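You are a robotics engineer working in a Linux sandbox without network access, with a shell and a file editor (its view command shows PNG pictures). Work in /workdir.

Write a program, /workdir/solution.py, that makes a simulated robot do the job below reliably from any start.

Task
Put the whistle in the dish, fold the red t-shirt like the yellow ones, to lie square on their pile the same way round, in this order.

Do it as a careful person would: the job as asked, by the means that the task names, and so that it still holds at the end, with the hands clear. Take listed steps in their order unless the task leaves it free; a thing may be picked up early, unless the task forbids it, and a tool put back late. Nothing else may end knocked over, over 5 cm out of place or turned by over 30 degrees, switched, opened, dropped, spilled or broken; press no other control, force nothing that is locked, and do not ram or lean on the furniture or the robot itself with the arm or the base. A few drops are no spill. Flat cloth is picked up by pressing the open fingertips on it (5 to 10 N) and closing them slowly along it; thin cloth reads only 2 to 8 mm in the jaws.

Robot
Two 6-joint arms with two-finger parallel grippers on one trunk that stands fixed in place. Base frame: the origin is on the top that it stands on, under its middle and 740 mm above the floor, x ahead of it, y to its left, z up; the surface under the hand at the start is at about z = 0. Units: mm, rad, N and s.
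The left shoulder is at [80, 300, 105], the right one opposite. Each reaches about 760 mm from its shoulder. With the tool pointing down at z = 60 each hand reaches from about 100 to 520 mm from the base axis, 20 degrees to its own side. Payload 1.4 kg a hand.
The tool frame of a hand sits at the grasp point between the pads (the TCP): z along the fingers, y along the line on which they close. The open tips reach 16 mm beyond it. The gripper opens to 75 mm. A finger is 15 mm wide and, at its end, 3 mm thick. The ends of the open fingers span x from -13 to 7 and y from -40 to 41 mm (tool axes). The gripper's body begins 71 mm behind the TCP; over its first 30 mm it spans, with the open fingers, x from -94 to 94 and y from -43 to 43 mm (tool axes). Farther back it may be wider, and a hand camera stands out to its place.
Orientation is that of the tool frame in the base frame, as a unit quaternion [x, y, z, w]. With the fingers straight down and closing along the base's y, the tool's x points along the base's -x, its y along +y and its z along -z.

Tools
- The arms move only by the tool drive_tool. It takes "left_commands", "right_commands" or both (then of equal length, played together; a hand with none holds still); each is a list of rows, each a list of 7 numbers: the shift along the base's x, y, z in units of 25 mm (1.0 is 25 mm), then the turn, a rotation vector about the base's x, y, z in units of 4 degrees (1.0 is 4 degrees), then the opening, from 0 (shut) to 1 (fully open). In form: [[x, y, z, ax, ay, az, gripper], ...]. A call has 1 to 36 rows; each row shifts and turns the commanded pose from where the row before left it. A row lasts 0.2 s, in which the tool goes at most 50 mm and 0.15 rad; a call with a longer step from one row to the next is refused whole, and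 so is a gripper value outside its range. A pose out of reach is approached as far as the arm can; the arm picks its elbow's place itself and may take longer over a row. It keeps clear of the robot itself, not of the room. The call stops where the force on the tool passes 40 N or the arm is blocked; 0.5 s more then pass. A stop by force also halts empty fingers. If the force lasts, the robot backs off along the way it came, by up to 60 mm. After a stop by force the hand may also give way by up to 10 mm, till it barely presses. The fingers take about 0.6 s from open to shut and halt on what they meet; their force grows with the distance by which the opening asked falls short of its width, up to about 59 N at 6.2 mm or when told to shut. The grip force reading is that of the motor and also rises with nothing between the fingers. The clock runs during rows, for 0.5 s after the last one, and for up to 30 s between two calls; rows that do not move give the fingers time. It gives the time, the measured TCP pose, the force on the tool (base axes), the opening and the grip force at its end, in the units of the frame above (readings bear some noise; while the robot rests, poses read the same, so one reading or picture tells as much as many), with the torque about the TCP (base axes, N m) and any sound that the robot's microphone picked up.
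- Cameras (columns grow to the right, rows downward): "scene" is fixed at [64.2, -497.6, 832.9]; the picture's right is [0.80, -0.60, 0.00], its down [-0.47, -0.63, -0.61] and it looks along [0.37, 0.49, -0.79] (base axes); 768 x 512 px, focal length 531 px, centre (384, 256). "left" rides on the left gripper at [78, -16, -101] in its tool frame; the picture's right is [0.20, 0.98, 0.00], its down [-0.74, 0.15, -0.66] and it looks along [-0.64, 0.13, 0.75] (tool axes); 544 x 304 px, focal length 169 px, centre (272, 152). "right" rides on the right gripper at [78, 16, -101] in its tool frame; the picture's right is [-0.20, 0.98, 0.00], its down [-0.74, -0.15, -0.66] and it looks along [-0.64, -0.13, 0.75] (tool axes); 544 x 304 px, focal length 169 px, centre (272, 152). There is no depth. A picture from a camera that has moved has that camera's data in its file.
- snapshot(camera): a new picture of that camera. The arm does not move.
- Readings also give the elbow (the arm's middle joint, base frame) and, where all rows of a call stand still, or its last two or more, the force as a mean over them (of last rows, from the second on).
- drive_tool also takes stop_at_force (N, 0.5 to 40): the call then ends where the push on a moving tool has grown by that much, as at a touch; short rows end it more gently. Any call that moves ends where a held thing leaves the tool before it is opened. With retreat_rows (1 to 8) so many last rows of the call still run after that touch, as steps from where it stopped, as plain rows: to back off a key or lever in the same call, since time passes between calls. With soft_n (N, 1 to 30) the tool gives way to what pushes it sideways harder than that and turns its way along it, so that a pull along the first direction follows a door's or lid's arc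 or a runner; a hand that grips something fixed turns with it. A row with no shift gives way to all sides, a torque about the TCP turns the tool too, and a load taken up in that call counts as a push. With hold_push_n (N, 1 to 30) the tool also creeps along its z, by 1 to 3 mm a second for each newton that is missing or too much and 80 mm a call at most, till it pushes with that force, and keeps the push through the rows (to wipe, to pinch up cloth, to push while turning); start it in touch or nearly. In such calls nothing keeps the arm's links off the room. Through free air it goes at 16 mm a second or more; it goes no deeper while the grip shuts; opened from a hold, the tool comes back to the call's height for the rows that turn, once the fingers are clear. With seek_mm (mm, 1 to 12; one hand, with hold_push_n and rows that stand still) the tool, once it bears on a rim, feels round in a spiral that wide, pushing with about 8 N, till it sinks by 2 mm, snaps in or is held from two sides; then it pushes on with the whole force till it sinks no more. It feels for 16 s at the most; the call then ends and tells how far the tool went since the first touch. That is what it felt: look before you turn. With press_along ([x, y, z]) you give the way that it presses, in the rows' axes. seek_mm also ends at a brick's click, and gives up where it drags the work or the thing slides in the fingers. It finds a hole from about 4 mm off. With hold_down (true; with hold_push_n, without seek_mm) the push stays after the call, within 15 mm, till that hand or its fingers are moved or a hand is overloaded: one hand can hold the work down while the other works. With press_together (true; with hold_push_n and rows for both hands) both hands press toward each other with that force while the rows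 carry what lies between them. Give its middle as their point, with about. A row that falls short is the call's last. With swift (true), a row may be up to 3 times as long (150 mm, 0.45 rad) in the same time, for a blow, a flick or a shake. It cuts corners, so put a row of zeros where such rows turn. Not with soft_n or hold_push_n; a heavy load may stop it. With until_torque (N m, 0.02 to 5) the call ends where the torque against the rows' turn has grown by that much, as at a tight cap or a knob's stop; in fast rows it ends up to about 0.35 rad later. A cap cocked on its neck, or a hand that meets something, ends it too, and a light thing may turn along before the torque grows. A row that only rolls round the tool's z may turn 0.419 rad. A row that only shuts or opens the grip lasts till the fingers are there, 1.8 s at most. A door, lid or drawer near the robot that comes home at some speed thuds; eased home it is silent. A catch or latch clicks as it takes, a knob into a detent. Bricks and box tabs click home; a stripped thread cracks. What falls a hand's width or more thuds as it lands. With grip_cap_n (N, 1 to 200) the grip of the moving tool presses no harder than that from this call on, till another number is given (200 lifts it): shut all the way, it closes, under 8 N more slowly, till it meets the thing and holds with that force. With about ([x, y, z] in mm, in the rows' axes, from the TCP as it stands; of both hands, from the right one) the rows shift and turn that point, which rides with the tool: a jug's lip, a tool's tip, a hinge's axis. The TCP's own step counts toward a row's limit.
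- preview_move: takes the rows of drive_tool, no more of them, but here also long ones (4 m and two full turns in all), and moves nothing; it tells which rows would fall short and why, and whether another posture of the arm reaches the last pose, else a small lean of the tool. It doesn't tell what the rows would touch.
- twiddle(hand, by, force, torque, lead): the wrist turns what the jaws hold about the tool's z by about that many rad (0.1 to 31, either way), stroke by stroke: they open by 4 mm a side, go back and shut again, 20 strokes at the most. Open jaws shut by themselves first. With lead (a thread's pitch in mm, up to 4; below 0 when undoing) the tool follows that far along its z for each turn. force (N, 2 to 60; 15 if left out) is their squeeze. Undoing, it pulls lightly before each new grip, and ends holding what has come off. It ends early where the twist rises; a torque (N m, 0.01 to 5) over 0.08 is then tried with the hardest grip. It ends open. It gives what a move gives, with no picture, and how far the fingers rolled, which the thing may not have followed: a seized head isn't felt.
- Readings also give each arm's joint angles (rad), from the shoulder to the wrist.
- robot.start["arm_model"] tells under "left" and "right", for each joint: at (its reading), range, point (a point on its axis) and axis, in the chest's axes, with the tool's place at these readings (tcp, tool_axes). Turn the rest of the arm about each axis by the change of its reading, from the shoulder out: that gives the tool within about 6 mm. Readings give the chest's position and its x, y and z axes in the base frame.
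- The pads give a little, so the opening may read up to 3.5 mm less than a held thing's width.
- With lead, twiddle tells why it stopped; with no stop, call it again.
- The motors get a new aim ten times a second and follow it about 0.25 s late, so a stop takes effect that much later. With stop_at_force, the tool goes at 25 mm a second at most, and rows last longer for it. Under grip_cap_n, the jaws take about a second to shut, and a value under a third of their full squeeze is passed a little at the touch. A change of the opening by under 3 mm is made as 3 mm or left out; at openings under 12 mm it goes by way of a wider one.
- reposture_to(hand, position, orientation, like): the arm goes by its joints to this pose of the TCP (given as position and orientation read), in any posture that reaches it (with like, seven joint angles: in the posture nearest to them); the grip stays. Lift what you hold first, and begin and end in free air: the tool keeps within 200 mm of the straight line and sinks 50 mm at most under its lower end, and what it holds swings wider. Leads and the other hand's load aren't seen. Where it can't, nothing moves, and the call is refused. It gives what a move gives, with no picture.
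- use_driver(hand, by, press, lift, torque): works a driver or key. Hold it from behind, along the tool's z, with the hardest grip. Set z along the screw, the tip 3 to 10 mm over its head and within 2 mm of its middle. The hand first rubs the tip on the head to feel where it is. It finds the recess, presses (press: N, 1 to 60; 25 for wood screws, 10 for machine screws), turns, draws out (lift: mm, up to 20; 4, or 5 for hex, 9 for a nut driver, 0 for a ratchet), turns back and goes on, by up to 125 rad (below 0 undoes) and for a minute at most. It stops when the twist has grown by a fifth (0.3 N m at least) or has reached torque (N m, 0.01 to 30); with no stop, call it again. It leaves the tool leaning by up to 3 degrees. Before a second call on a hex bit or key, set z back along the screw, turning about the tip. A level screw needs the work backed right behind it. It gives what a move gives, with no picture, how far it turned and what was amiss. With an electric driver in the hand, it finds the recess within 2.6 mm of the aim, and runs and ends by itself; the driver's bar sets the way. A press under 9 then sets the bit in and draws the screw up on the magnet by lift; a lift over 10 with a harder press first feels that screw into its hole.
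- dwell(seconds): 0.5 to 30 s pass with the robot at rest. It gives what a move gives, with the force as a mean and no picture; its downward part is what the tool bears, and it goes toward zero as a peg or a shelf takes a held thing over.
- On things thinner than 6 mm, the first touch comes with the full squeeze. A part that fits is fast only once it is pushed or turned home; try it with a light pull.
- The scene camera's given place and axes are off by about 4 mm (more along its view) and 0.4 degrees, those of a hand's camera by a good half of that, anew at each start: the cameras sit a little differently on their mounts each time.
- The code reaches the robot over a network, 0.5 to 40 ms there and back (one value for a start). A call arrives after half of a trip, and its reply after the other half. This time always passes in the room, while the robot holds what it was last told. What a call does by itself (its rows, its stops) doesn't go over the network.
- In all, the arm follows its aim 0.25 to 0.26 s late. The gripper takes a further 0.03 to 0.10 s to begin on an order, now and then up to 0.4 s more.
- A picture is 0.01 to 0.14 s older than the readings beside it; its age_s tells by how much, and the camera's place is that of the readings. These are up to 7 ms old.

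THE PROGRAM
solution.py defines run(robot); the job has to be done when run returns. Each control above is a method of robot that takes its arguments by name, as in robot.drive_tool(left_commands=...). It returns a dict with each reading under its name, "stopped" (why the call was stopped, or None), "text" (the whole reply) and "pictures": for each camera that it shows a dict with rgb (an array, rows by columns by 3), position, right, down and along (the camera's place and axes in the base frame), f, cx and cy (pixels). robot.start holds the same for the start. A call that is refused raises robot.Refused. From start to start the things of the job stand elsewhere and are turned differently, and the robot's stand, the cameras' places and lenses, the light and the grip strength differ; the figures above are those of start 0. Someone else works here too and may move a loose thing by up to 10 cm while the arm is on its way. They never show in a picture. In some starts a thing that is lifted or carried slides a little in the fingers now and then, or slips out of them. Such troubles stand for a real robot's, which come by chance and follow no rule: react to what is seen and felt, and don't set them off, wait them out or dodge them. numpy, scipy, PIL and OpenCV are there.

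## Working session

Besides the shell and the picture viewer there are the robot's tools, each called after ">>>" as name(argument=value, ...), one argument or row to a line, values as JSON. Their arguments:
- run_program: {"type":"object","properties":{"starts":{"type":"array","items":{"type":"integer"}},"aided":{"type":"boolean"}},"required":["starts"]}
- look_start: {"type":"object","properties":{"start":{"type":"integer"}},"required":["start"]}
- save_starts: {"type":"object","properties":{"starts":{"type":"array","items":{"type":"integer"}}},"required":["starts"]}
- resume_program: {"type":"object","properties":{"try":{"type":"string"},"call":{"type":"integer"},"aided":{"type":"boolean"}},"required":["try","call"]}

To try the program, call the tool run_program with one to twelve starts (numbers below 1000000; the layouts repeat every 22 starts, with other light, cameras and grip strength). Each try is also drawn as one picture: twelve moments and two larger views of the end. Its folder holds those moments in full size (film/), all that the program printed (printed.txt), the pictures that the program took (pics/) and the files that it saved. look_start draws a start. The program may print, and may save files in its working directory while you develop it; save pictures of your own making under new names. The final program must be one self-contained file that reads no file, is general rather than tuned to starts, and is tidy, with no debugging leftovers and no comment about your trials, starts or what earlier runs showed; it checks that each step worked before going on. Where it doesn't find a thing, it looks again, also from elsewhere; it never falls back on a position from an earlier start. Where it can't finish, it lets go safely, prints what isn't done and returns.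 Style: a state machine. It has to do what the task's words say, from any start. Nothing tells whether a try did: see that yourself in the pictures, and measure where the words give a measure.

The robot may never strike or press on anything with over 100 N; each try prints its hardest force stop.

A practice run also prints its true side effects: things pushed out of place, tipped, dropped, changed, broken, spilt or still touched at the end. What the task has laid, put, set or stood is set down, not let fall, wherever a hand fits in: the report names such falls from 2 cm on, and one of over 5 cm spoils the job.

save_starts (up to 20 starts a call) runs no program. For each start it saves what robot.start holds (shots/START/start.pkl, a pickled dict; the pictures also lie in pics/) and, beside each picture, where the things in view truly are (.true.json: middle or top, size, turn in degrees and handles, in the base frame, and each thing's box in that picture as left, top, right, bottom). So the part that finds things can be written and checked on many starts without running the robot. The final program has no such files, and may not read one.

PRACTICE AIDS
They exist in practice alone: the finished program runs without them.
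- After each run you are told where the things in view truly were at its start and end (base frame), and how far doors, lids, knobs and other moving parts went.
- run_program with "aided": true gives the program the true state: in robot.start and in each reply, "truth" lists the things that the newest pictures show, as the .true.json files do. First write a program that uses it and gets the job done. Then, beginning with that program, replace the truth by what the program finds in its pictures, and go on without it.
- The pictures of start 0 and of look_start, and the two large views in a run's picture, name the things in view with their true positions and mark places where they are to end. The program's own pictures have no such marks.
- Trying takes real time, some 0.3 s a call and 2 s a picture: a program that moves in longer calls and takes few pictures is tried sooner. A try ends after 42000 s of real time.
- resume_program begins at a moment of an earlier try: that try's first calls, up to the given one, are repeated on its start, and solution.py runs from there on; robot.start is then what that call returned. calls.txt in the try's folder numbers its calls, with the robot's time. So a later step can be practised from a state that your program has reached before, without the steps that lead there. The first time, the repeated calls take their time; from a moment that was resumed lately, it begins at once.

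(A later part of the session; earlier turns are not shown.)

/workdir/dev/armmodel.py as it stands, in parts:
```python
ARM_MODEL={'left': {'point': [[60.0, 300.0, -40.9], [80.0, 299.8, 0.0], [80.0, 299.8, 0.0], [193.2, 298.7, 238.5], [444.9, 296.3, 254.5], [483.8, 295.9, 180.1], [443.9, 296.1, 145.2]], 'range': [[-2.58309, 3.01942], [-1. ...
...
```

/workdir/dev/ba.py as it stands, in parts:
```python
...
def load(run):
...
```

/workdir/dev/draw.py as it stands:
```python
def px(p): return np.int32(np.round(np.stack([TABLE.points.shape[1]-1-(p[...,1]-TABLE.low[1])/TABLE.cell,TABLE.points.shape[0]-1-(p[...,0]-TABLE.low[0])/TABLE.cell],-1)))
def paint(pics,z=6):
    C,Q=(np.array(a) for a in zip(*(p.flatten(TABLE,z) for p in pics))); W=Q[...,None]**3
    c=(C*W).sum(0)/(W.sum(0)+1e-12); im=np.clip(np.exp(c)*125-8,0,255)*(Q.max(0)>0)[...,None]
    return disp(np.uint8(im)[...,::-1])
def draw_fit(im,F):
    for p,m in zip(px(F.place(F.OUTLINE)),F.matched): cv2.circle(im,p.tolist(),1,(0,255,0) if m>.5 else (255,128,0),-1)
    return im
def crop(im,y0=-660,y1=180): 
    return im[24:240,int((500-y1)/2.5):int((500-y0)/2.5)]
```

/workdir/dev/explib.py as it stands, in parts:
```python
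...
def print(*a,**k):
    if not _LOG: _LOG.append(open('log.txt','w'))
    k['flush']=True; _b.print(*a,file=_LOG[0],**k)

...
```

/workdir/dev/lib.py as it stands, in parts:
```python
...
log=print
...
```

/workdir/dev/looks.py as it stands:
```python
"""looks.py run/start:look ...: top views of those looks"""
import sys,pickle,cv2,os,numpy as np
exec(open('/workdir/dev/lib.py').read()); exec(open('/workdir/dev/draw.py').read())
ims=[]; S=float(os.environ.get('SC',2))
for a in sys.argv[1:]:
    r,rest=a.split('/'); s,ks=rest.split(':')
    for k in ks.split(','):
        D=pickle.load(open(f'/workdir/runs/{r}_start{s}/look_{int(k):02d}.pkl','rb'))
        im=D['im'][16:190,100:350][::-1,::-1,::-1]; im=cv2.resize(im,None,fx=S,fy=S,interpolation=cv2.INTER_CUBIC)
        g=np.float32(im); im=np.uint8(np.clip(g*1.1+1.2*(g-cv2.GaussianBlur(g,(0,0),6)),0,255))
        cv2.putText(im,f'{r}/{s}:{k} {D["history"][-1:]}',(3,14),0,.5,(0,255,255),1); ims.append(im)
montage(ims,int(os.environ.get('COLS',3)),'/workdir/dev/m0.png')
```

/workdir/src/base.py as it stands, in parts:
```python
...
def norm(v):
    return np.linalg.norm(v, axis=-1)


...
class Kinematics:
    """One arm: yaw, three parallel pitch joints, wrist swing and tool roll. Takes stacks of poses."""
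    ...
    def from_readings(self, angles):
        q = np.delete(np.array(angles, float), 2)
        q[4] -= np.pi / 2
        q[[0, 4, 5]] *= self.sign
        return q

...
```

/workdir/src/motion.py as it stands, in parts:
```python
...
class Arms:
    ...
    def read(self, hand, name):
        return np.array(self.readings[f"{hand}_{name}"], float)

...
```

```bash
cd /workdir; python3 dev/hemg.py 060 061 062 2>&1 || python3 dev/hemg.py 061 062
```

```text
060_start254   | l down    0 z 27 end   17 side  36 z 23 w 1.8 | r down   -3 z 29 end    1 side  25 z 30 w 4.1 [3.7, 3.7, 3.7]  [0,-0,-2] [2,0,2] miss [5,14,0] 0.30 y53
060_start255   | l down   -7 z 30 end    9 side   8 z 23 w 2.6 | r down   -2 z 22 end    8 side  30 z 22 w 3.0 [3.0, 3.0, 3.0]  [-0,-0,5] [-0,1,-0] miss [0,7,0] 0.30 y25
060_start255   | l down    7 z 28 end   24 side  21 z 22 w 3.0 | r down    2 z 24 end   13 side  14 z 22 w 2.6 [2.3, 2.3, 2.3]  [-5,3,8] [-3,-1,-0] miss [0,0,0] 1 y27
060_start256   | l down    1 z 27 end   18 side  22 z 20 w 3.2 | r down   -2 z 27 end    6 side  12 z 25 w 2.4 [2.4, 2.4, 2.4]  [-5,8,9] [-1,1,-0] miss [1,-2,0] 1 y30
060_start257   | l down   -3 z 32 end   16 side  26 z 22 w 3.8 | r down    4 z 24 end   18 side  14 z 22 w 3.8 [3.4, 1.9, 1.9]  [1,-3,4] [5,-1,1] miss [-0,-2,0] 1 y-4
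060_start258   | l down    3 z 26 end   20 side  24 z 21 w 2.8 | r down    1 z 26 end    8 side  13 z 23 w 1.5 [1.5, 1.5, 1.5]  [0,-0,-6] [0,-1,2] miss [0,0,0] 0.30 y54
060_start259   | l down   -4 z 30 end   13 side  23 z 21 w 4.2 | r down   13 z 21 end   24 side  11 z 20 w 2.8 [2.8, 2.8, 2.8]  [0,-0,2] [-1,-3,0] miss [-1,-11,0] 0.30 y24
060_start260   | l down   -5 z 33 end   13 side  18 z 23 w 3.6 | r down    6 z 22 end   17 side  15 z 20 w 4.1 [2.4, 2.4, 2.4]  [1,-1,3] [-1,-1,-0] miss [2,-1,0] 0.30 y44
060_start261   | l down   -3 z 30 end   12 side  27 z 20 w 2.2 | r down   16 z 21 end   24 side   4 z 19 w 4.9 [2.4, 2.4, 2.4]  [0,0,2] [-0,-1,-1] miss [-4,-6,0] 0.30 y54
060_start262   | l down   -6 z 27 end   11 side  31 z 17 w 2.6 | r down    2 z 27 end   14 side  13 z 26 w 3.0 [3.0, 3.0, 3.0]  [-5,2,7] [0,-0,-1] miss [-0,-2,0] 1 y45
060_start262   | l down   -3 z 29 end   15 side  29 z 18 w 3.3 | r down    1 z 27 end   13 side  14 z 26 w 3.0 [3.0, 3.0, 3.0]  [-3,6,7] [2,0,0] miss [-0,-2,0] 1 y48
060_start263   | l down    3 z 26 end   21 side  25 z 20 w 2.9 | r down    4 z 23 end   13 side  10 z 20 w 1.8 [1.7, 1.5, 1.5]  [0,0,0] [-0,-2,1] miss [0,0,0] 0.30 y46
060_start263   | l down    1 z 22 end   18 side  31 z 20 w 3.2 | r down    8 z 24 end   16 side   6 z 20 w 1.8 [1.8, 1.8, 1.8]  [-1,-5,6] [-1,-1,1] miss [0,0,0] 1 y45
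060_start267   | l down   11 z 29 end   29 side  35 z 23 w 3.0 | r down   11 z 27 end   23 side  34 z 21 w 3.7 [3.5, 3.5, 3.5]  [11,-8,-1] [2,-2,3] miss [0,0,0] 1 y-40
061_start274   | l down    8 z 22 end   25 side  32 z 21 w 3.1 | r down   -1 z 25 end   12 side  18 z 21 w 3.5 [3.1, 3.1, 3.1]  [-0,8,8] [-2,0,-1] miss [0,0,0] y-30
061_start274   | l down   -4 z 31 end   13 side  25 z 22 w 4.2 | r down   -5 z 24 end    3 side  12 z 25 w 3.1 [3.1, 3.1, 3.1]  [0,1,8] [-2,0,-1] miss [-1,1,0] y-38
061_start275   | l down  -13 z 22 end    3 side  27 z 19 w 2.5 | r down   15 z 22 end   22 side  23 z 20 w 2.2 [2.2, 2.2, 2.2]  [-0,0,-3] [-0,-1,-1] miss [4,-7,0] y44
061_start275   | l down   -6 z 26 end   12 side  27 z 17 w 4.2 | r down    6 z 21 end   17 side  20 z 21 w 2.8 [2.8, 2.8, 2.8]  [-1,0,2] [1,-1,-1] miss [-0,-2,0] y34
061_start277   | l down    1 z 28 end   19 side  17 z 23 w 3.4 | r down    7 z 25 end   17 side  17 z 22 w 2.7 [2.7, 2.7, 2.7]  [-0,0,-1] [-1,0,-0] miss [-6,0,0] y28
061_start277   | l down    1 z 31 end   18 side  27 z 20 w 2.7 | r down    7 z 25 end   17 side  19 z 22 w 2.9 [2.9, 2.8, 2.8]  [-1,-1,1] [-2,-1,1] miss [0,0,0] y28
061_start278   | l down   -5 z 25 end   12 side  24 z 20 w 2.6 | r down   -2 z 24 end   10 side  10 z 22 w 3.2 [3.2, 3.2, 3.2]  [-0,0,-2] [-2,1,-2] miss [2,2,0] y38
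061_start278   | l down   -5 z 24 end   13 side  34 z 19 w 2.6 | r down   -8 z 24 end    4 side  -3 z 22 w 3.5 [3.2, 3.2, 3.2]  [-4,-0,7] [-1,1,-1] miss [-4,1,0] y42
061_start279   | l down  -11 z 28 end    5 side  24 z 21 w 2.6 | r down    7 z 23 end   20 side  20 z 21 w 3.8 [3.5, 3.5, 3.5]  [-1,0,2] [4,-1,-2] miss [1,-4,0] y8
061_start280   | l down    2 z 23 end   21 side  17 z 21 w 3.0 | r down    3 z 26 end   13 side  31 z 22 w 3.8 [2.7, 2.7, 2.7]  [0,-0,-1] [1,0,2] miss [14,2,0] y52
061_start280   | l down    5 z 28 end   23 side  16 z 21 w 3.0 | r down    1 z 25 end   11 side  28 z 23 w 4.6 [2.7, 2.7, 2.7]  [1,-1,4] [-1,-0,2] miss [1,2,0] y44
061_start281   | l down   -8 z 31 end   10 side  19 z 21 w 3.5 | r down   11 z 23 end   21 side  24 z 20 w 4.4 [2.2, 2.2, 2.2]  [9,-8,-1] [1,-1,1] miss [0,-2,0] y16
061_start281   | l down   -4 z 23 end   12 side  29 z 20 w 3.5 | r down   11 z 21 end   21 side  27 z 21 w 3.1 [3.1, 3.1, 3.1]  [1,-1,5] [1,-2,1] miss [1,-2,0] y11
061_start282   | l down    2 z 23 end   21 side  19 z 23 w 3.1 | r down   10 z 23 end   18 side   8 z 20 w 1.7 [1.7, 1.7, 1.7]  [-2,-1,2] [-0,-1,0] miss [-1,-4,0] y48
061_start283   | l down   -8 z 24 end   10 side  21 z 19 w 3.1 | r down   15 z 23 end   22 side  16 z 19 w 4.4 [4.2, 4.2, 2.9]  [-0,0,-1] [0,0,-1] miss [4,-7,0] y46
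061_start283   | l down   -5 z 25 end   11 side  21 z 19 w 3.1 | r down    9 z 26 end   17 side  20 z 19 w 3.6 [2.1, 2.1, 2.1]  [1,-1,2] [0,-2,-0] miss [1,-1,0] y45
061_start284   | l down    2 z 27 end   21 side  38 z 18 w 3.0 | r down    2 z 27 end   17 side  15 z 25 w 2.6 [2.6, 2.6, 2.6]  [-5,-4,6] [0,-0,-2] miss [0,0,0] y40
061_start284   | l down   -3 z 27 end   16 side  35 z 18 w 3.3 | r down    6 z 27 end   19 side   9 z 26 w 2.6 [2.6, 2.6, 2.6]  [-0,-0,4] [-0,-0,-2] miss [-5,-1,0] y53
061_start285   | l down   -9 z 34 end    9 side  23 z 20 w 2.2 | r down   17 z 24 end   24 side  10 z 20 w 4.3 [2.4, 2.5, 2.5]  [5,-8,3] [-1,-1,1] miss [0,-2,0] y52
061_start285   | l down   -1 z 22 end   16 side  32 z 20 w 4.0 | r down   15 z 22 end   22 side  12 z 20 w 3.8 [3.4, 3.4, 3.4]  [0,-0,1] [-1,-0,2] miss [-4,-2,0] y49
062_start286   | l down   11 z 33 end   31 side  22 z 30 w 3.1 | r down   -9 z 23 end    3 side  17 z 24 w 2.3 [2.3, 2.0, 2.0]  [0,-0,3] [-1,-1,3] miss [0,11,0] y51
062_start286   | l down    9 z 32 end   26 side  27 z 31 w 1.2 | r down  -10 z 25 end  -11 side   6 z 22 w 0.0 [33.9, 33.9]  [0,2,7] [-4,-0,4] miss [-1,-1,0] y52
062_start286   | l down   11 z 34 end   29 side  28 z 31 w 2.0 | r down   -4 z 33 end    3 side  13 z 23 w 0.0 [33.9, 33.9]  [0,2,7] [-4,-0,4] miss [-1,-1,0] y46
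062_start286   | l down   11 z 34 end   31 side  27 z 31 w 2.3 | r down   -4 z 25 end    7 side  18 z 24 w 2.3 [2.3, 2.3, 2.0]  [-0,2,7] [-4,-0,3] miss [-2,-0,0] y44
062_start287   | l down   -4 z 26 end   13 side  32 z 21 w 2.3 | r down  -16 z 26 end   -6 side  12 z 27 w 3.0 [3.0, 3.0, 3.0]  [-0,0,9] [-3,2,3] miss [-12,14,0] y46
062_start288   | l down   -5 z 27 end   13 side  32 z 22 w 2.2 | r down   -7 z 25 end    3 side   4 z 23 w 2.9 [2.6, 2.6, 2.6]  [-14,18,4] [-2,-1,1] miss [-4,-7,0] y48
062_start288   | l down   -2 z 24 end   13 side  29 z 21 w 3.5 | r down  -11 z 34 end   -3 side -15 z 23 w 0.0 [34.1, 34.1]  [-1,2,8] [-3,-2,0] miss [-14,-2,0] y44
062_start288   | l down    6 z 24 end   24 side  24 z 21 w 2.6 | r down  -14 z 26 end   -1 side  -7 z 23 w 1.5 [1.5, 1.5, 1.5]  [-2,3,9] [-3,-2,1] miss [-12,-2,0] y44
062_start289   | l down    3 z 28 end   19 side  35 z 22 w 2.6 | r down    9 z 25 end   21 side  35 z 21 w 2.2 [2.0, 2.0, 2.2]  [7,-10,-3] [2,-2,2] miss [0,0,0] y-48
062_start289   | l down    6 z 29 end   26 side  35 z 27 w 3.1 | r down   13 z 18 end   22 side  31 z 15 w 3.7 [3.6, 3.6, 3.6]  [-0,-1,-3] [1,-3,1] miss [2,1,0] y-52
062_start290   | l down   -0 z 33 end   20 side  34 z 23 w 2.9 | r down    8 z 23 end   18 side  21 z 17 w 4.0 [3.8, 3.8, 3.6]  [1,-9,-4] [-0,-4,1] miss [2,-0,0] y13
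062_start290   | l down   -6 z 24 end   10 side  20 z 22 w 3.1 | r down    5 z 18 end   13 side  17 z 16 w 2.1 [2.1, 2.1, 2.1]  [-0,-0,-3] [-1,-4,1] miss [2,-2,0] y24
062_start291   | l down   -2 z 38 end   17 side  26 z 20 w 3.4 | r down   13 z 25 end   20 side  19 z 18 w 1.1 [0.3, 0.1, 34.2]  [5,-1,-3] [4,1,-2] miss [1,-2,0] y54
062_start291   | l down   -1 z 23 end   18 side  25 z 21 w 2.9 | r down    6 z 23 end   16 side  15 z 19 w 0.0 [34.0, 34.0]  [1,0,-3] [4,1,-2] miss [-1,-4,0] y39
062_start291   | l down    1 z 28 end   22 side  29 z 21 w 3.0 | r down    7 z 32 end   18 side  10 z 18 w 0.0 [34.0, 34.0]  [1,0,-3] [4,1,-2] miss [-4,-4,0] y32
062_start291   | l down   15 z 24 end   36 side  27 z 22 w 3.4 | r down    5 z 26 end   17 side   7 z 18 w 0.0 [34.0, 34.0]  [1,1,-3] [4,1,-2] miss [-14,-2,0] y34
062_start292   | l down   -5 z 27 end   12 side  34 z 20 w 3.3 | r down   15 z 24 end   25 side  21 z 21 w 3.3 [3.1, 3.3, 3.3]  [6,-7,-0] [-2,-2,-1] miss [0,0,0] y46
062_start292   | l down   -1 z 35 end   17 side  23 z 19 w 2.2 | r down   15 z 25 end   24 side  20 z 21 w 3.3 [3.3, 3.3, 3.3]  [-1,1,-0] [-2,-2,1] miss [0,-2,0] y41
062_start293   | l down    2 z 26 end   21 side  21 z 23 w 2.2 | r down    3 z 33 end   10 side  16 z 16 w 1.8 [1.8, 1.6, 1.8]  [0,2,-3] [0,-0,1] miss [-1,-2,0] y43
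062_start293   | l down    8 z 27 end   25 side  20 z 23 w 2.2 | r down   11 z 25 end   17 side  19 z 18 w 3.4 [1.9, 1.9, 1.9]  [-0,-1,-1] [-0,-1,0] miss [0,-2,0] y52
062_start294   | l down    0 z 28 end   17 side  30 z 25 w 3.7 | r down   13 z 20 end   24 side  12 z 17 w 3.1 [3.1, 3.1, 3.1]  [-0,-10,-2] [-2,-2,2] miss [-4,-1,0] y-4
062_start294   | l down    4 z 28 end   20 side  24 z 26 w 3.9 | r down   12 z 19 end   23 side  33 z 17 w 4.9 [3.1, 3.1, 3.1]  [7,0,-7] [-2,-2,1] miss [-1,-5,0] y-8
062_start295   | l down    5 z 26 end   21 side  30 z 22 w 3.1 | r down  -26 z 29 end  -16 side  15 z 28 w 3.3 [3.1, 3.1, 3.1]  [-6,22,10] [-5,0,0] miss [0,0,0] y-93
062_start295   | l down    1 z 26 end   18 side  38 z 21 w 4.3 | r down  -16 z 25 end   -4 side  14 z 24 w 2.9 [2.9, 2.7, 2.7]  [-4,2,7] [-6,1,0] miss [0,0,0] y-76
062_start296   | l down    2 z 29 end   18 side  27 z 21 w 3.5 | r down    5 z 26 end   13 side   9 z 24 w 1.6 [1.6, 1.4, 1.3]  [1,3,6] [-1,0,-1] miss [0,0,0] y-40
062_start297   | l down  -12 z 28 end    5 side  28 z 18 w 2.2 | r down   16 z 21 end   26 side  20 z 21 w 5.0 [4.8, 4.5, 4.5]  [-0,0,-1] [-0,-2,-1] miss [7,-12,0] y35
062_start297   | l down  -10 z 27 end    8 side  31 z 20 w 3.1 | r down    6 z 24 end   20 side  17 z 22 w 3.9 [3.4, 3.4, 3.4]  [-0,-0,5] [2,-1,-1] miss [-0,-2,0] y35
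```

```bash
cd /workdir; cat dev/lib.py; cat > dev/hemg2.py <<'E'
import re,glob,sys,json,numpy as np
exec(open('/workdir/dev/lib.py').read())
kin=Kinematics('right',ARM_MODEL['right'])
for r in sys.argv[1:]:
  for d in sorted(glob.glob(f'runs/{r}_start*')):
    L=open(d+'/log.txt').read().split('\n')
    for i,l in enumerate(L):
        if l=='STATE fold_in_half':
            j=i+1
            while j<len(L) and not L[j].startswith('STATE'): j+=1
            B=L[i:j]
            k=[n for n,x in enumerate(B) if x.startswith('  aim right')]
            if not k: continue
            k=k[0]
            n=int([x for x in B[:k] if 'snap' in x and 'right' in x][-1].split()[2])
            S=json.load(open(f'{d}/state_{n:03d}.json'))
            A=Rotation.from_quat(S['right_orientation']).as_matrix(); q=kin.from_readings(S['right_joint angles'])
            w=re.findall(r'w([\d.]+) g',B[k+2])
            print(d[5:],n,'z',A[:,2].round(2),'y',A[:,1].round(2),'marg',np.minimum(q-kin.low,kin.high-q).round(2),w,B[k].split('right')[1])
E
python3 dev/hemg2.py 062
```

```text
import sys; sys.path.insert(0,'/workdir/dev')
from util import *
log=print
for _f in ('src/base.py','src/plan.py','src/motion.py','src/vision.py','src/things.py','src/shirt.py','dev/armmodel.py'):
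    if os.path.exists('/workdir/'+_f): exec(open('/workdir/'+_f).read())
KIN={h:Kinematics(h,ARM_MODEL[h]) for h in HANDS}
def disp(im): return np.ascontiguousarray(im[::-1,::-1])
062_start286 62 z [ 0.78  0.06 -0.63] y [-0.01  1.    0.08] marg [1.66 1.79 1.2  0.83 0.69 0.82] ['3.1', '2.3']  [0,-0,3] [-1,-1,3] miss [0,11,0]
062_start286 157 z [ 0.74  0.18 -0.65] y [-0.23  0.97 -0.  ] marg [1.65 1.73 1.17 0.92 0.77 1.11] ['1.2', '0.0']  [0,2,7] [-4,-0,4] miss [-1,-1,0]
062_start286 166 z [ 0.69  0.13 -0.71] y [-0.34  0.93 -0.16] marg [1.65 1.76 1.19 0.85 0.82 1.24] ['2.0', '0.0']  [0,2,7] [-4,-0,4] miss [-1,-1,0]
062_start286 177 z [ 0.52  0.09 -0.85] y [-0.08  1.    0.06] marg [1.75 1.74 1.12 0.64 1.05 0.93] ['2.3', '2.3']  [-0,2,7] [-4,-0,3] miss [-2,-0,0]
062_start287 68 z [ 0.78  0.02 -0.62] y [0.07 0.99 0.12] marg [1.58 1.76 1.12 0.64 0.65 0.59] ['2.3', '3.0']  [-0,0,9] [-3,2,3] miss [-12,14,0]
062_start288 76 z [ 0.78 -0.07 -0.62] y [ 0.03  1.   -0.07] marg [1.55 1.77 1.12 0.47 0.63 0.6 ] ['2.2', '2.9']  [-14,18,4] [-2,-1,1] miss [-4,-7,0]
062_start288 166 z [ 0.76 -0.05 -0.64] y [-0.05  0.99 -0.14] marg [1.55 1.7  1.11 0.55 0.67 0.73] ['3.5', '0.0']  [-1,2,8] [-3,-2,0] miss [-14,-2,0]
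062_start288 177 z [ 0.69 -0.01 -0.73] y [-0.08  0.99 -0.1 ] marg [1.61 1.76 1.04 0.5  0.79 0.82] ['2.6', '1.5']  [-2,3,9] [-3,-2,1] miss [-12,-2,0]
062_start289 90 z [ 0.44 -0.11 -0.89] y [-0.6   0.7  -0.38] marg [1.69 1.7  1.2  0.4  1.06 1.49] ['2.6', '2.2']  [7,-10,-3] [2,-2,2] miss [0,0,0]
062_start289 220 z [ 0.61  0.25 -0.75] y [-0.32  0.95  0.05] marg [1.73 1.17 0.69 0.89 0.99 1.22] ['3.1', '3.7']  [-0,-1,-3] [1,-3,1] miss [2,1,0]
062_start290 71 z [ 0.66 -0.21 -0.72] y [ 0.22  0.97 -0.09] marg [1.65 1.69 0.98 0.28 0.77 0.47] ['2.9', '4.0']  [1,-9,-4] [-0,-4,1] miss [2,-0,0]
062_start290 179 z [ 0.78  0.04 -0.62] y [0.01 1.   0.08] marg [1.67 1.73 1.14 0.83 0.68 0.82] ['3.1', '2.1']  [-0,-0,-3] [-1,-4,1] miss [2,-2,0]
062_start291 57 z [ 0.63  0.12 -0.77] y [-0.25  0.97 -0.06] marg [1.7  1.78 1.14 0.76 0.91 1.12] ['3.4', '1.1']  [5,-1,-3] [4,1,-2] miss [1,-2,0]
062_start291 130 z [ 0.79 -0.02 -0.61] y [-0.05  0.99 -0.09] marg [1.61 1.76 1.1  0.61 0.64 0.83] ['2.9', '0.0']  [1,0,-3] [4,1,-2] miss [-1,-4,0]
062_start291 141 z [ 0.77 -0.05 -0.63] y [-0.04  0.99 -0.13] marg [1.62 1.75 1.17 0.64 0.66 0.82] ['3.0', '0.0']  [1,0,-3] [4,1,-2] miss [-4,-4,0]
062_start291 152 z [ 0.79  0.08 -0.6 ] y [-0.22  0.96 -0.16] marg [1.6  1.75 1.15 0.83 0.65 1.1 ] ['3.4', '0.0']  [1,1,-3] [4,1,-2] miss [-14,-2,0]
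062_start292 78 z [ 0.7  -0.04 -0.71] y [-0.06  0.99 -0.12] marg [1.67 1.78 1.09 0.56 0.76 0.88] ['3.3', '3.3']  [6,-7,-0] [-2,-2,-1] miss [0,0,0]
062_start292 160 z [ 0.61  0.06 -0.79] y [-0.45  0.85 -0.28] marg [1.68 1.76 1.16 0.66 0.92 1.37] ['2.2', '3.3']  [-1,1,-0] [-2,-2,1] miss [0,-2,0]
062_start293 91 z [ 0.75  0.11 -0.65] y [-0.21  0.97 -0.08] marg [1.65 1.74 1.08 0.96 0.74 1.1 ] ['2.2', '1.8']  [0,2,-3] [0,-0,1] miss [-1,-2,0]
062_start293 183 z [ 0.8   0.06 -0.6 ] y [-0.19  0.97 -0.16] marg [1.65 1.78 1.19 0.85 0.65 1.12] ['2.2', '3.4']  [-0,-1,-1] [-0,-1,0] miss [0,-2,0]
062_start294 83 z [ 0.73 -0.15 -0.67] y [0.26 0.96 0.06] marg [1.64 1.76 1.19 0.43 0.7  0.38] ['3.7', '3.1']  [-0,-10,-2] [-2,-2,2] miss [-4,-1,0]
062_start294 175 z [ 0.68 -0.05 -0.73] y [0.16 0.98 0.09] marg [1.69 1.66 1.08 0.65 0.8  0.61] ['3.9', '4.9']  [7,0,-7] [-2,-2,1] miss [-1,-5,0]
062_start295 90 z [ 0.52 -0.02 -0.85] y [-0.64  0.65 -0.41] marg [1.7  1.51 1.02 0.54 1.   1.63] ['3.1', '3.3']  [-6,22,10] [-5,0,0] miss [0,0,0]
062_start295 186 z [ 0.42 -0.09 -0.9 ] y [-0.67  0.65 -0.37] marg [1.63 1.66 1.19 0.38 1.09 1.52] ['4.3', '2.9']  [-4,2,7] [-6,1,0] miss [0,0,0]
062_start296 131 z [ 0.61  0.26 -0.75] y [-0.44  0.9  -0.05] marg [1.49 1.24 0.77 0.74 0.9  1.12] ['3.5', '1.6']  [1,3,6] [-1,0,-1] miss [0,0,0]
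062_start297 79 z [ 0.77 -0.09 -0.63] y [0.16 0.98 0.06] marg [1.58 1.73 1.05 0.44 0.64 0.44] ['2.2', '5.0']  [-0,0,-1] [-0,-2,-1] miss [7,-12,0]
062_start297 176 z [ 0.75 -0.18 -0.64] y [ 0.22  0.98 -0.02] marg [1.58 1.65 0.93 0.25 0.66 0.36] ['3.1', '3.9']  [-0,-0,5] [2,-1,-1] miss [-0,-2,0]
```

```bash
cd /workdir; SC=1.3 COLS=5 python3 dev/looks.py 062/287:13,14,15,16,17,18,19,20,21,22,23,24,25 062/296:6,7,8,9,10,11,12,13 062/292:2,3,4,5,6,7,8,9
```

```text
(no output)
```

View /workdir/dev/m0.png

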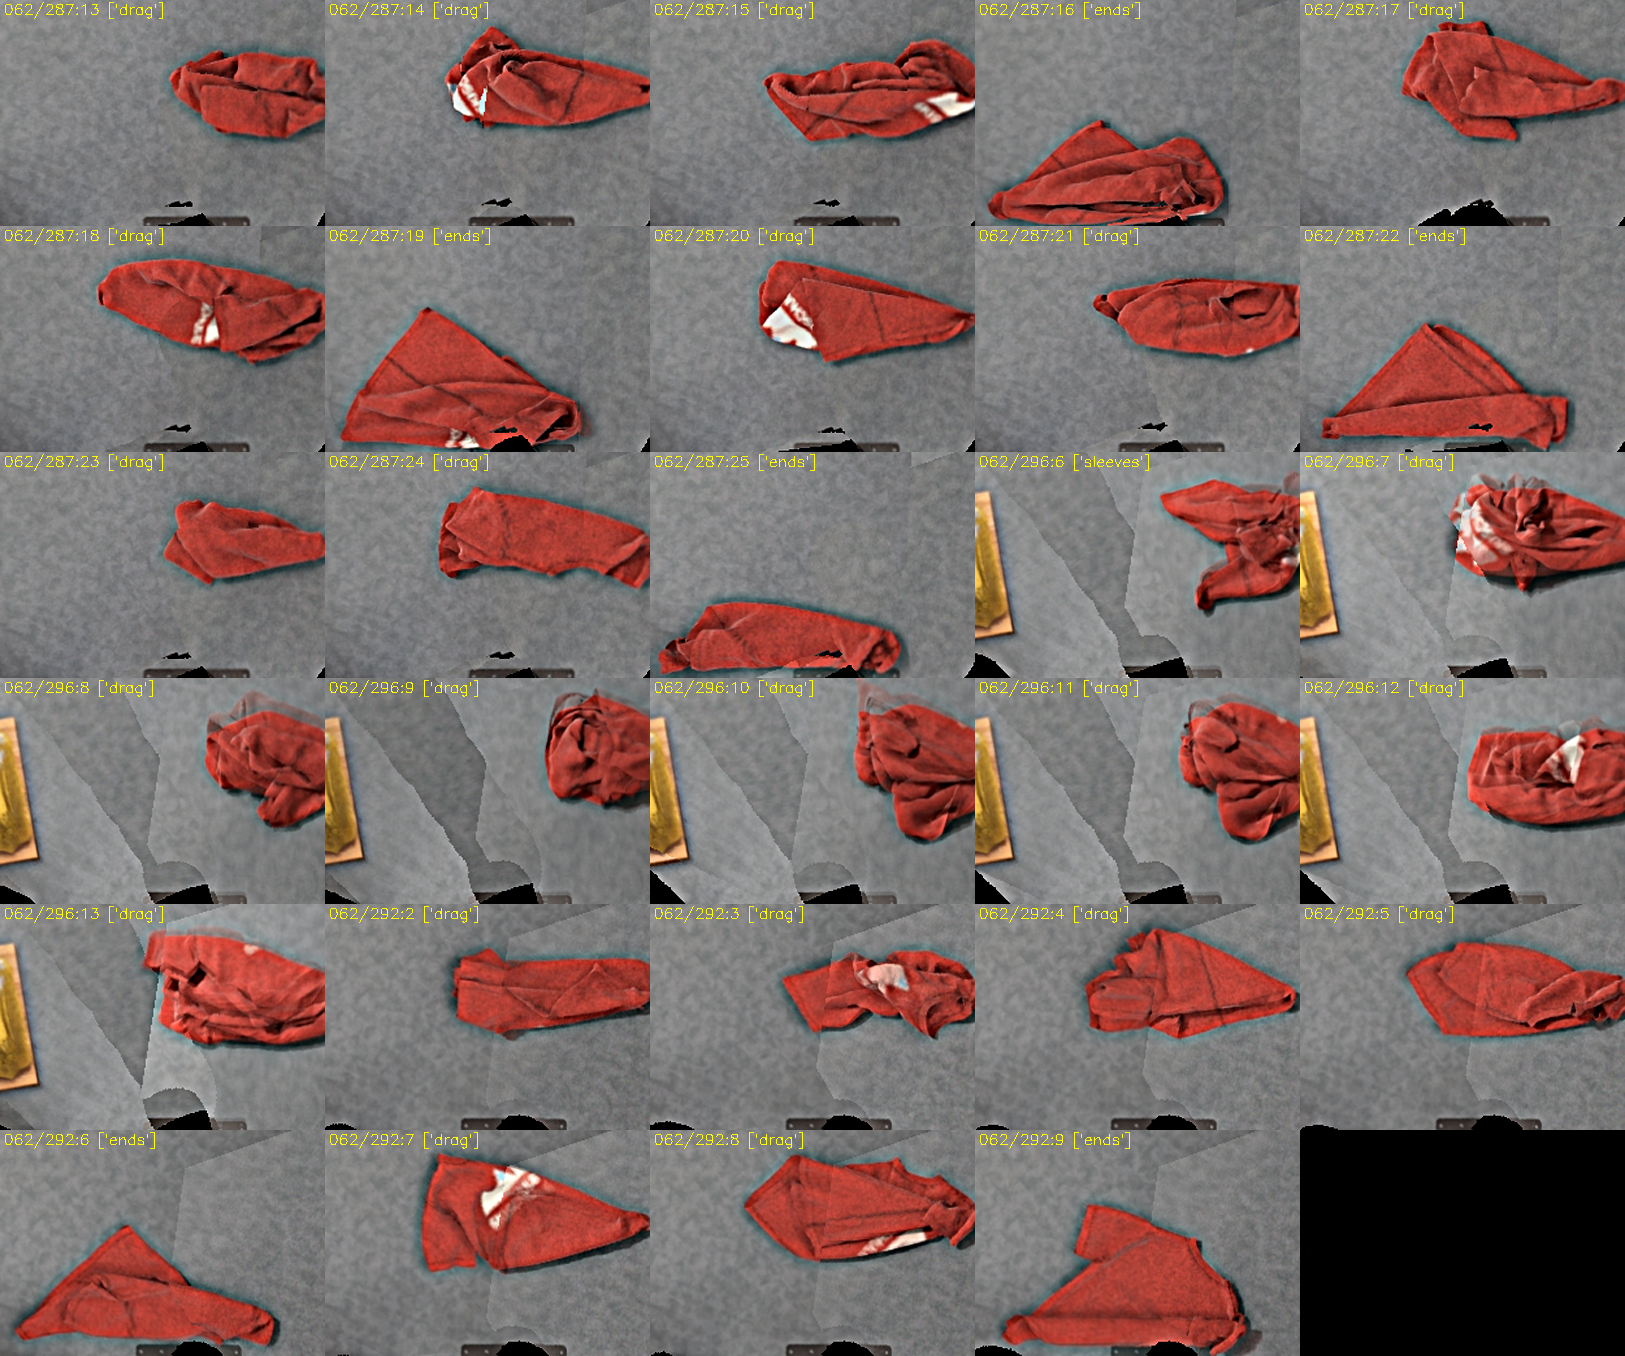

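```bash
cd /workdir; python3 - <<'E'
import pickle,numpy as np,glob,re
for k in range(11,26):
    D=pickle.load(open(f'runs/062_start287/look_{k:02d}.pkl','rb'))
    s=[t for t in D['truth'] if t['name']=='red t-shirt'][0]
    c=np.array(s['own_corners']+[s['neck']]); d=lambda a,b:int(np.linalg.norm(c[a]-c[b]))
    print(k,D['history'][-1],c.astype(int).tolist(),'s-s',d(2,3),'s-n',d(2,4),d(3,4),'h-h',d(0,1),s['lies_open'],s['top_z'])
# lengths of drag/ends runs
import collections
C=collections.Counter(); U=collections.Counter()
for d in sorted(glob.glob('runs/05[5-9]_start*')+glob.glob('runs/06*_start*')):
    f=sorted(glob.glob(d+'/look_*.pkl'))
    if not f: continue
    try: H=pickle.load(open(f[-1],'rb'))['history']
    except Exception: continue
    n=0
    for h in H:
        if h in('drag','ends'): n+=1
        else:
            if n: C[n]+=1
            n=0
    if n: U[n]+=1
print(sorted(C.items())); print(sorted(U.items()))
E
tail -25 runs/062_start287/log.txt | cut -c1-200
```

```text
11 stack [[198, 154, 51], [238, 312, 56], [234, 207, 59], [250, 228, 74], [175, 226, 51]] s-s 30 s-n 62 78 h-h 163 0.29 87.0
12 stack [[198, 154, 51], [238, 312, 56], [234, 207, 59], [250, 228, 74], [175, 226, 51]] s-s 30 s-n 62 78 h-h 163 0.29 87.0
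13 drag [[397, -349, 2], [407, -349, 2], [412, -396, 15], [280, -326, 31], [319, -525, 18]] s-s 150 s-n 159 203 h-h 10 0.27 59.0
14 drag [[376, -421, 12], [339, -425, 25], [386, -198, 39], [273, -243, 5], [349, -282, 1]] s-s 126 s-n 99 85 h-h 39 0.33 88.0
15 drag [[256, -214, 2], [368, -290, 2], [376, -473, 4], [322, -345, 30], [376, -458, 13]] s-s 141 s-n 17 126 h-h 135 0.37 56.0
16 ends [[155, -20, 2], [219, -66, 2], [195, -294, 2], [134, -165, 8], [194, -319, 6]] s-s 142 s-n 25 165 h-h 78 0.4 46.0
17 drag [[364, -370, 26], [348, -452, 23], [312, -288, 1], [462, -195, 2], [332, -127, 8]] s-s 176 s-n 162 146 h-h 83 0.38 53.0
18 drag [[349, -221, 2], [401, -168, 4], [275, -437, 5], [273, -364, 32], [325, -546, 32]] s-s 77 s-n 122 189 h-h 74 0.4 53.0
19 ends [[264, -34, 2], [201, -17, 2], [265, -274, 6], [96, -252, 1], [128, -402, 38]] s-s 170 s-n 190 157 h-h 65 0.52 50.0
20 drag [[291, -452, 14], [289, -373, 23], [371, -143, 20], [300, -299, 1], [400, -233, 6]] s-s 172 s-n 95 119 h-h 79 0.36 55.0
21 drag [[351, -166, 30], [353, -249, 8], [310, -560, 20], [328, -215, 42], [387, -455, 34]] s-s 346 s-n 130 247 h-h 85 0.33 54.0
22 ends [[105, 29, 2], [322, -154, 7], [104, -426, 9], [325, -193, 6], [132, -370, 2]] s-s 321 s-n 63 261 h-h 283 0.44 40.0
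23 drag [[417, -287, 7], [347, -541, 31], [291, -316, 1], [329, -559, 19], [347, -337, 1]] s-s 246 s-n 59 223 h-h 264 0.22 73.0
24 drag [[285, -175, 2], [331, -215, 18], [268, -526, 23], [372, -166, 28], [294, -412, 4]] s-s 374 s-n 118 259 h-h 63 0.36 39.0
25 ends [[121, 53, 2], [169, -47, 5], [99, -367, 27], [94, -20, 11], [101, -271, 3]] s-s 347 s-n 98 251 h-h 110 0.31 47.0
[(1, 1), (2, 31), (3, 63), (4, 35), (5, 16), (6, 7), (7, 4), (8, 4), (13, 1)]
[(1, 2), (3, 1), (7, 1), (13, 1)]
[416] w6606 t597.8 | l [416, -12, 405] F[-1, 0, -2] w4.2 g15 | r [406, -391, 402] F[-2, 1, -3] w3.8 g11 
[417] w6616 t598.5 | l [416, 1, 405] F[2, -2, 3] w4.2 g15 | r [409, -402, 403] F[0, 1, -1] w3.8 g11 
[418] w6627 t599.2 | l [416, 12, 404] F[2, -3, 1] w4.2 g15 | r [409, -413, 405] F[-1, 1, -2] w4.2 g11 
[419] w6637 t599.9 | l [416, 24, 407] F[1, -3, 2] w4.2 g15 | r [409, -423, 405] F[-2, 2, -3] w4.2 g12 
[420] w6649 t600.7 | l [415, 33, 406] F[2, -4, 3] w4.2 g15 | r [409, -430, 405] F[1, 2, -1] w4.2 g12 
lay 437 {left:[128,30,14] right:[128,-407,14]} {left:[542,30,382] right:[542,-407,382]}
[421] w6718 t605.3 | l [143, 27, 39] F[0, 1, 0] w4.2 g15 | r [139, -406, 28] F[-1, 2, 1] w3.8 g11 
[422] w6746 t607.6 | l [148, 32, 114] F[1, -1, 0] w23.2 g0 | r [164, -431, 106] F[1, 1, -1] w22.8 g0 
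STATE inspect
[423] w6780 t610.9 | l [389, 199, 466] F[2, 0, 1] w23.2 g0 | r [255, -555, 366] F[1, 2, -3] w22.8 g0 
[424] snap 163 scene {own_corners:[[121,53,2],[169,-47,5],[99,-367,27],[94,-20,11]] neck:[101,-271,3] lies_open:0.31 top_z:47}
[425] snap 164 left 
[426] snap 165 right 
LOOK 25 call 426 [ends] hem left -0.18 area 45600 print 0 hidden 0.04 trust [1,1,1]
STATE drag_out
[427] w6829 t615.7 | r [203, -101, 126] F[2, 1, 0] w41.0 g0 
[428] snap 166 right 
  aim right [-7,5,7] [-5,1,4] miss [0,0,0]
[429] w6852 t618.1 | r [203, -92, 25] F[0, 0, 2] w41.0 g0 
[430] w6891 t621.0 | r [192, -92, 24] F[2, 1, 8] w3.4 g11 
[431] w6903 t622.1 | r [180, -105, 81] F[0, 0, -1] w3.4 g10 
[432] w6921 t624.2 | r [319, -34, 548] F[0, 0, -2] w3.0 g9 
[433] w6947 t627.3 | r [330, -552, 47] F[0, 1, 0] w3.0 g7 
[434] w6965 t629.4 | r [330, -548, 120] F[-1, 0, -1] w33.8 g0 
[435] w6968 t632.7 | l [387, 202, 470] F[-2, -2, -3] w23.2 g0 | r [255, -556, 372] F[-1, 0, 0] w33.8 g0 
```

```bash
cd /workdir; cat dev/mock.py | head -120; cat dev/replay.py | head -60
```

```text
"""Kinematics-only stand-in for the robot with a flat picture world, to catch errors before a slow run."""
import pickle, json, sys, numpy as np, importlib.util, os, cv2, glob, time
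from scipy.spatial.transform import Rotation
sys.path[:0]=['/workdir/src','/workdir/dev']
from base import Kinematics, vec, gap
from armmodel import ARM_MODEL
from util import load_pic
KIN={h:Kinematics(h,ARM_MODEL[h]) for h in ('left','right')}
CAM={'left':(vec(78,-16,-100.3),vec(.203,.979,0),vec(-.643,.133,.754)),'right':(vec(77.7,14.8,-100.5),vec(-.203,.979,0),vec(-.643,-.133,.754))}
def H(c,z): 
    K=np.array([[c['f'],0,c['cx']-.5],[0,c['f'],c['cy']-.5],[0,0,1]]); R=np.array([c['right'],c['down'],c['along']])
    return K@R@np.array([[1,0,0],[0,1,0],[0,0,z]]-np.outer(c['position'],[0,0,1]))
rng=np.random.default_rng(0); g=cv2.GaussianBlur(rng.normal(0,1,(700,400)),(0,0),2.5); TEX=np.uint8(np.dstack([125+g/g.std()*5]*3)); FRONT=float(os.environ.get('FRONT',570))
TEX[:,int((FRONT+100)/2):]=(170,120,80); TM=np.array([[2,0,-100],[0,2,-850],[0,0,1.]])
RED,WHITE,YEL=(170,55,45),(215,205,195),(190,150,40)
def rect(x,y,a,b,yaw=0): 
    c,s=np.cos(yaw),np.sin(yaw); return np.array([(a,b),(-a,b),(-a,-b),(a,-b)])/2@np.array([[c,s],[-s,c]])+(x,y)
def render(c,things,size):
    im=cv2.warpPerspective(TEX,H(c,0)@TM,size,borderValue=(150,100,70))
    for poly,z,col in things:
        uv=H(c,z)@np.c_[poly,np.ones(len(poly))].T
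        if uv[2].min()>5: cv2.fillPoly(im,[np.int32((uv[:2]/uv[2]).T*16)],col,cv2.LINE_AA,4)
        else:
            m=np.zeros((700,400),np.uint8); cv2.fillPoly(m,[np.int32((poly-(-100,-850))/2)],255); m=cv2.warpPerspective(m,H(c,z)@TM,size); im[m>127]=col
    return im
PX,PY=eval(os.environ.get('PILE','285,209'))
class Refused(Exception): pass
class Mock:
    Refused=Refused
    def __init__(s,m):
        s.start=pickle.load(open(f'/workdir/shots/4/start.pkl','rb')); s.start['truth']=None; s.start['time']=10.*int(os.environ.get('STEP',0))
        s.r={k:v for k,v in s.start.items()}; s.pre={}; s.k=int(os.environ.get('STEP',0)); s.held=False; s.cam=load_pic('/workdir/shots/0/pics/000_scene.png')
        y=min(PY-88-45,60)-30; yf=min(y,PY-94-98); xs=np.interp(yf,(-45,30),(0,50))
        S=lambda sh,x,y:(sh.corners[:,:2]+(x,y),5,RED); pr=lambda x,y,z=5:(rect(x,y,70,70),z,WHITE)
        heap=[(rect(390,-380,170,170,.5),5,RED)]
        s.seq=[heap,heap,[(rect(330,y-400,120,330,.1),5,RED)],[(np.array([(330,y),(270,y-200),(330,y-470),(390,y-200)])-(0,110),5,RED)],[S(m.HEM_RIGHT,130,y-470)],[S(m.BY_SLEEVES,130,y-225),pr(220,y-225)],
               [S(m.HEM_LEFT,130,y+15)],[S(m.SIDEWAYS,245,y+20)],[S(m.SIDEWAYS,245,y+20),pr(245,y-250)],[(np.maximum(m.SIDEWAYS.corners[:,:2],(-92,-999))+(245+xs,yf+24),5,RED)],
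               [(rect(225+xs,yf+16-213,164,425,-.05),5,RED)],[(rect(255+xs*.7,min(PY-94-82,20)-104,178,222,-.06),5,RED)],[(rect(PX,PY,222,185),58,RED),pr(PX+40,PY,58)]]
    def drive_tool(s,left_commands=None,right_commands=None,swift=False,**kw):
        r=dict(s.r); QS={h:[KIN[h].from_readings(r[h+'_joint angles'])] for h in KIN}; s.n=getattr(s,'n',0)+1
        if left_commands and right_commands: assert len(left_commands)==len(right_commands)
        for h,rows in (('left',left_commands),('right',right_commands)):
            if not rows: continue
            assert 1<=len(rows)<=36
            p=np.array(r[h+'_position'],float); R=Rotation.from_quat(r[h+'_orientation'])
            p[2]-=s.pre.pop(h,0)
            if kw.get('hold_push_n'): s.pre[h]=12 if kw['hold_push_n']>4 else 6
            for row in rows:
                d=np.array(row[:3])*25; rv=np.radians(np.array(row[3:6])*4); f=3 if swift else 1
                assert np.linalg.norm(d)<=50*f and np.linalg.norm(rv)<=.15*f and 0<=row[6]<=1,(d,rv)
                p=p+d; R=Rotation.from_rotvec(rv)*R
                q,mg=KIN[h].inverse(p,R.as_matrix())
                QS[h].append(q)
                if mg<0 and (q[2]<.45 or np.delete(np.minimum(q-KIN[h].low,KIN[h].high-q),2).min()<0): print('MOCK unreachable',h,p.round(),q.round(2))
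            q=q.copy(); q[[0,4,5]]*=KIN[h].sign; q[4]+=np.pi/2; r[h+'_joint angles']=list(np.insert(q,2,0))
            r[h+'_position']=list(map(float,p.round(1))); r[h+'_orientation']=list(map(float,R.as_quat())); r[h+'_gripper_width']=max(17 if s.k==0 else 6,75*row[6]); r[h+'_grip_force']=15 if row[6]==0 else 0
        BL={h:KIN[h].balls(np.array(QS[h])) for h in KIN}; RR=Kinematics.RADII; G=gap(BL['left'],RR,BL['right'],RR)
        C=min((np.linalg.norm(np.maximum(np.abs(b[:,3:-2]-(PX,PY,0))-(114,94,50),0),axis=-1)-RR[3:-2]).min() for b in BL.values())
        S=min(gap(b[:,13:],RR[13:],b[:,:6],RR[:6]).min() for b in BL.values())
        if G.min()<22 or C<10 or S<12: print(f'MOCK step {s.k} call {s.n}: arms {G.min():.0f} (row {G.argmin()}/{len(G)-1}) pile {C:.0f} self {S:.0f}')
        held=r['left_grip_force']+r['right_grip_force']>5
        if s.held and not held: s.k=min(s.k+1,len(s.seq)-1)
        s.held=held
        r['time']=round(r['time']+.5+.2*len(rows or left_commands),1); r['pictures']={}
        r['stopped']=None; r['text']=''; s.r=r
        return s.r
    def snapshot(s,camera):
        s.n=getattr(s,'n',0)+1
        things=[(rect(PX,PY,270,220),8,(200,150,100))]+[(rect(PX,PY,216,178),z,YEL) for z in (14,30,46)]+[(rect(PX+50,PY,60,90),46,WHITE),(rect(506,265,100,70),16,(210,210,210)),
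                (rect(506,265,51,19) if s.k else rect(488,130,51,19,1),11,(230,110,40))]+s.seq[12 if s.k==11 and s.held and s.r['left_position'][1]>PY else s.k]
        if camera=='scene': c=dict(s.cam); c['rgb']=render(c,things,(768,512))
        else:
            p=np.array(s.r[camera+'_position']); R=Rotation.from_quat(s.r[camera+'_orientation']).as_matrix(); o,r,a=CAM[camera]
            c=dict(position=p+R@o,right=R@r,down=R@np.cross(a,r),along=R@a,f=169,cx=272,cy=152); c['rgb']=render(c,things,(544,304))
        return {'stopped':None,'pictures':{camera:c}}
    def dwell(s,seconds): return s.r
    def preview_move(s,**k): return {'text':'ok'}
if __name__=='__main__':
    spec=importlib.util.spec_from_file_location('sol','/workdir/solution.py'); m=importlib.util.module_from_spec(spec); spec.loader.exec_module(m)
    os.makedirs('/tmp/mock',exist_ok=True); os.chdir('/tmp/mock')
    m.MOST_STATES=int(os.environ.get("STATES",33 if not os.environ.get("STEP") else 9)); m.run(Mock(m))
exec(open('/workdir/dev/lib.py').read())
import time
class Fake:
    def __init__(s): s.start=dict(pickle.load(open('/workdir/shots/4/start.pkl','rb')))
    def snapshot(s,camera): return {'pictures':{camera:s.pic}}
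def eyes():
    r=Fake(); return Eyes(Arms(r))
def feed(E,f,s):
    E.arms.robot.pic=load_pic(f); E.arms.readings=s; return E.picture(f[:-4].split('_')[-1])
def shots(run):
    fs=[f for f in sorted(glob.glob(f'/workdir/runs/{run}/pics/*.png')) if '000_' not in f]
    st=[json.load(open(f)) for f in sorted(glob.glob(f'/workdir/runs/{run}/state_*.json'))]
    return list(zip(fs[-len(st):],st))
```

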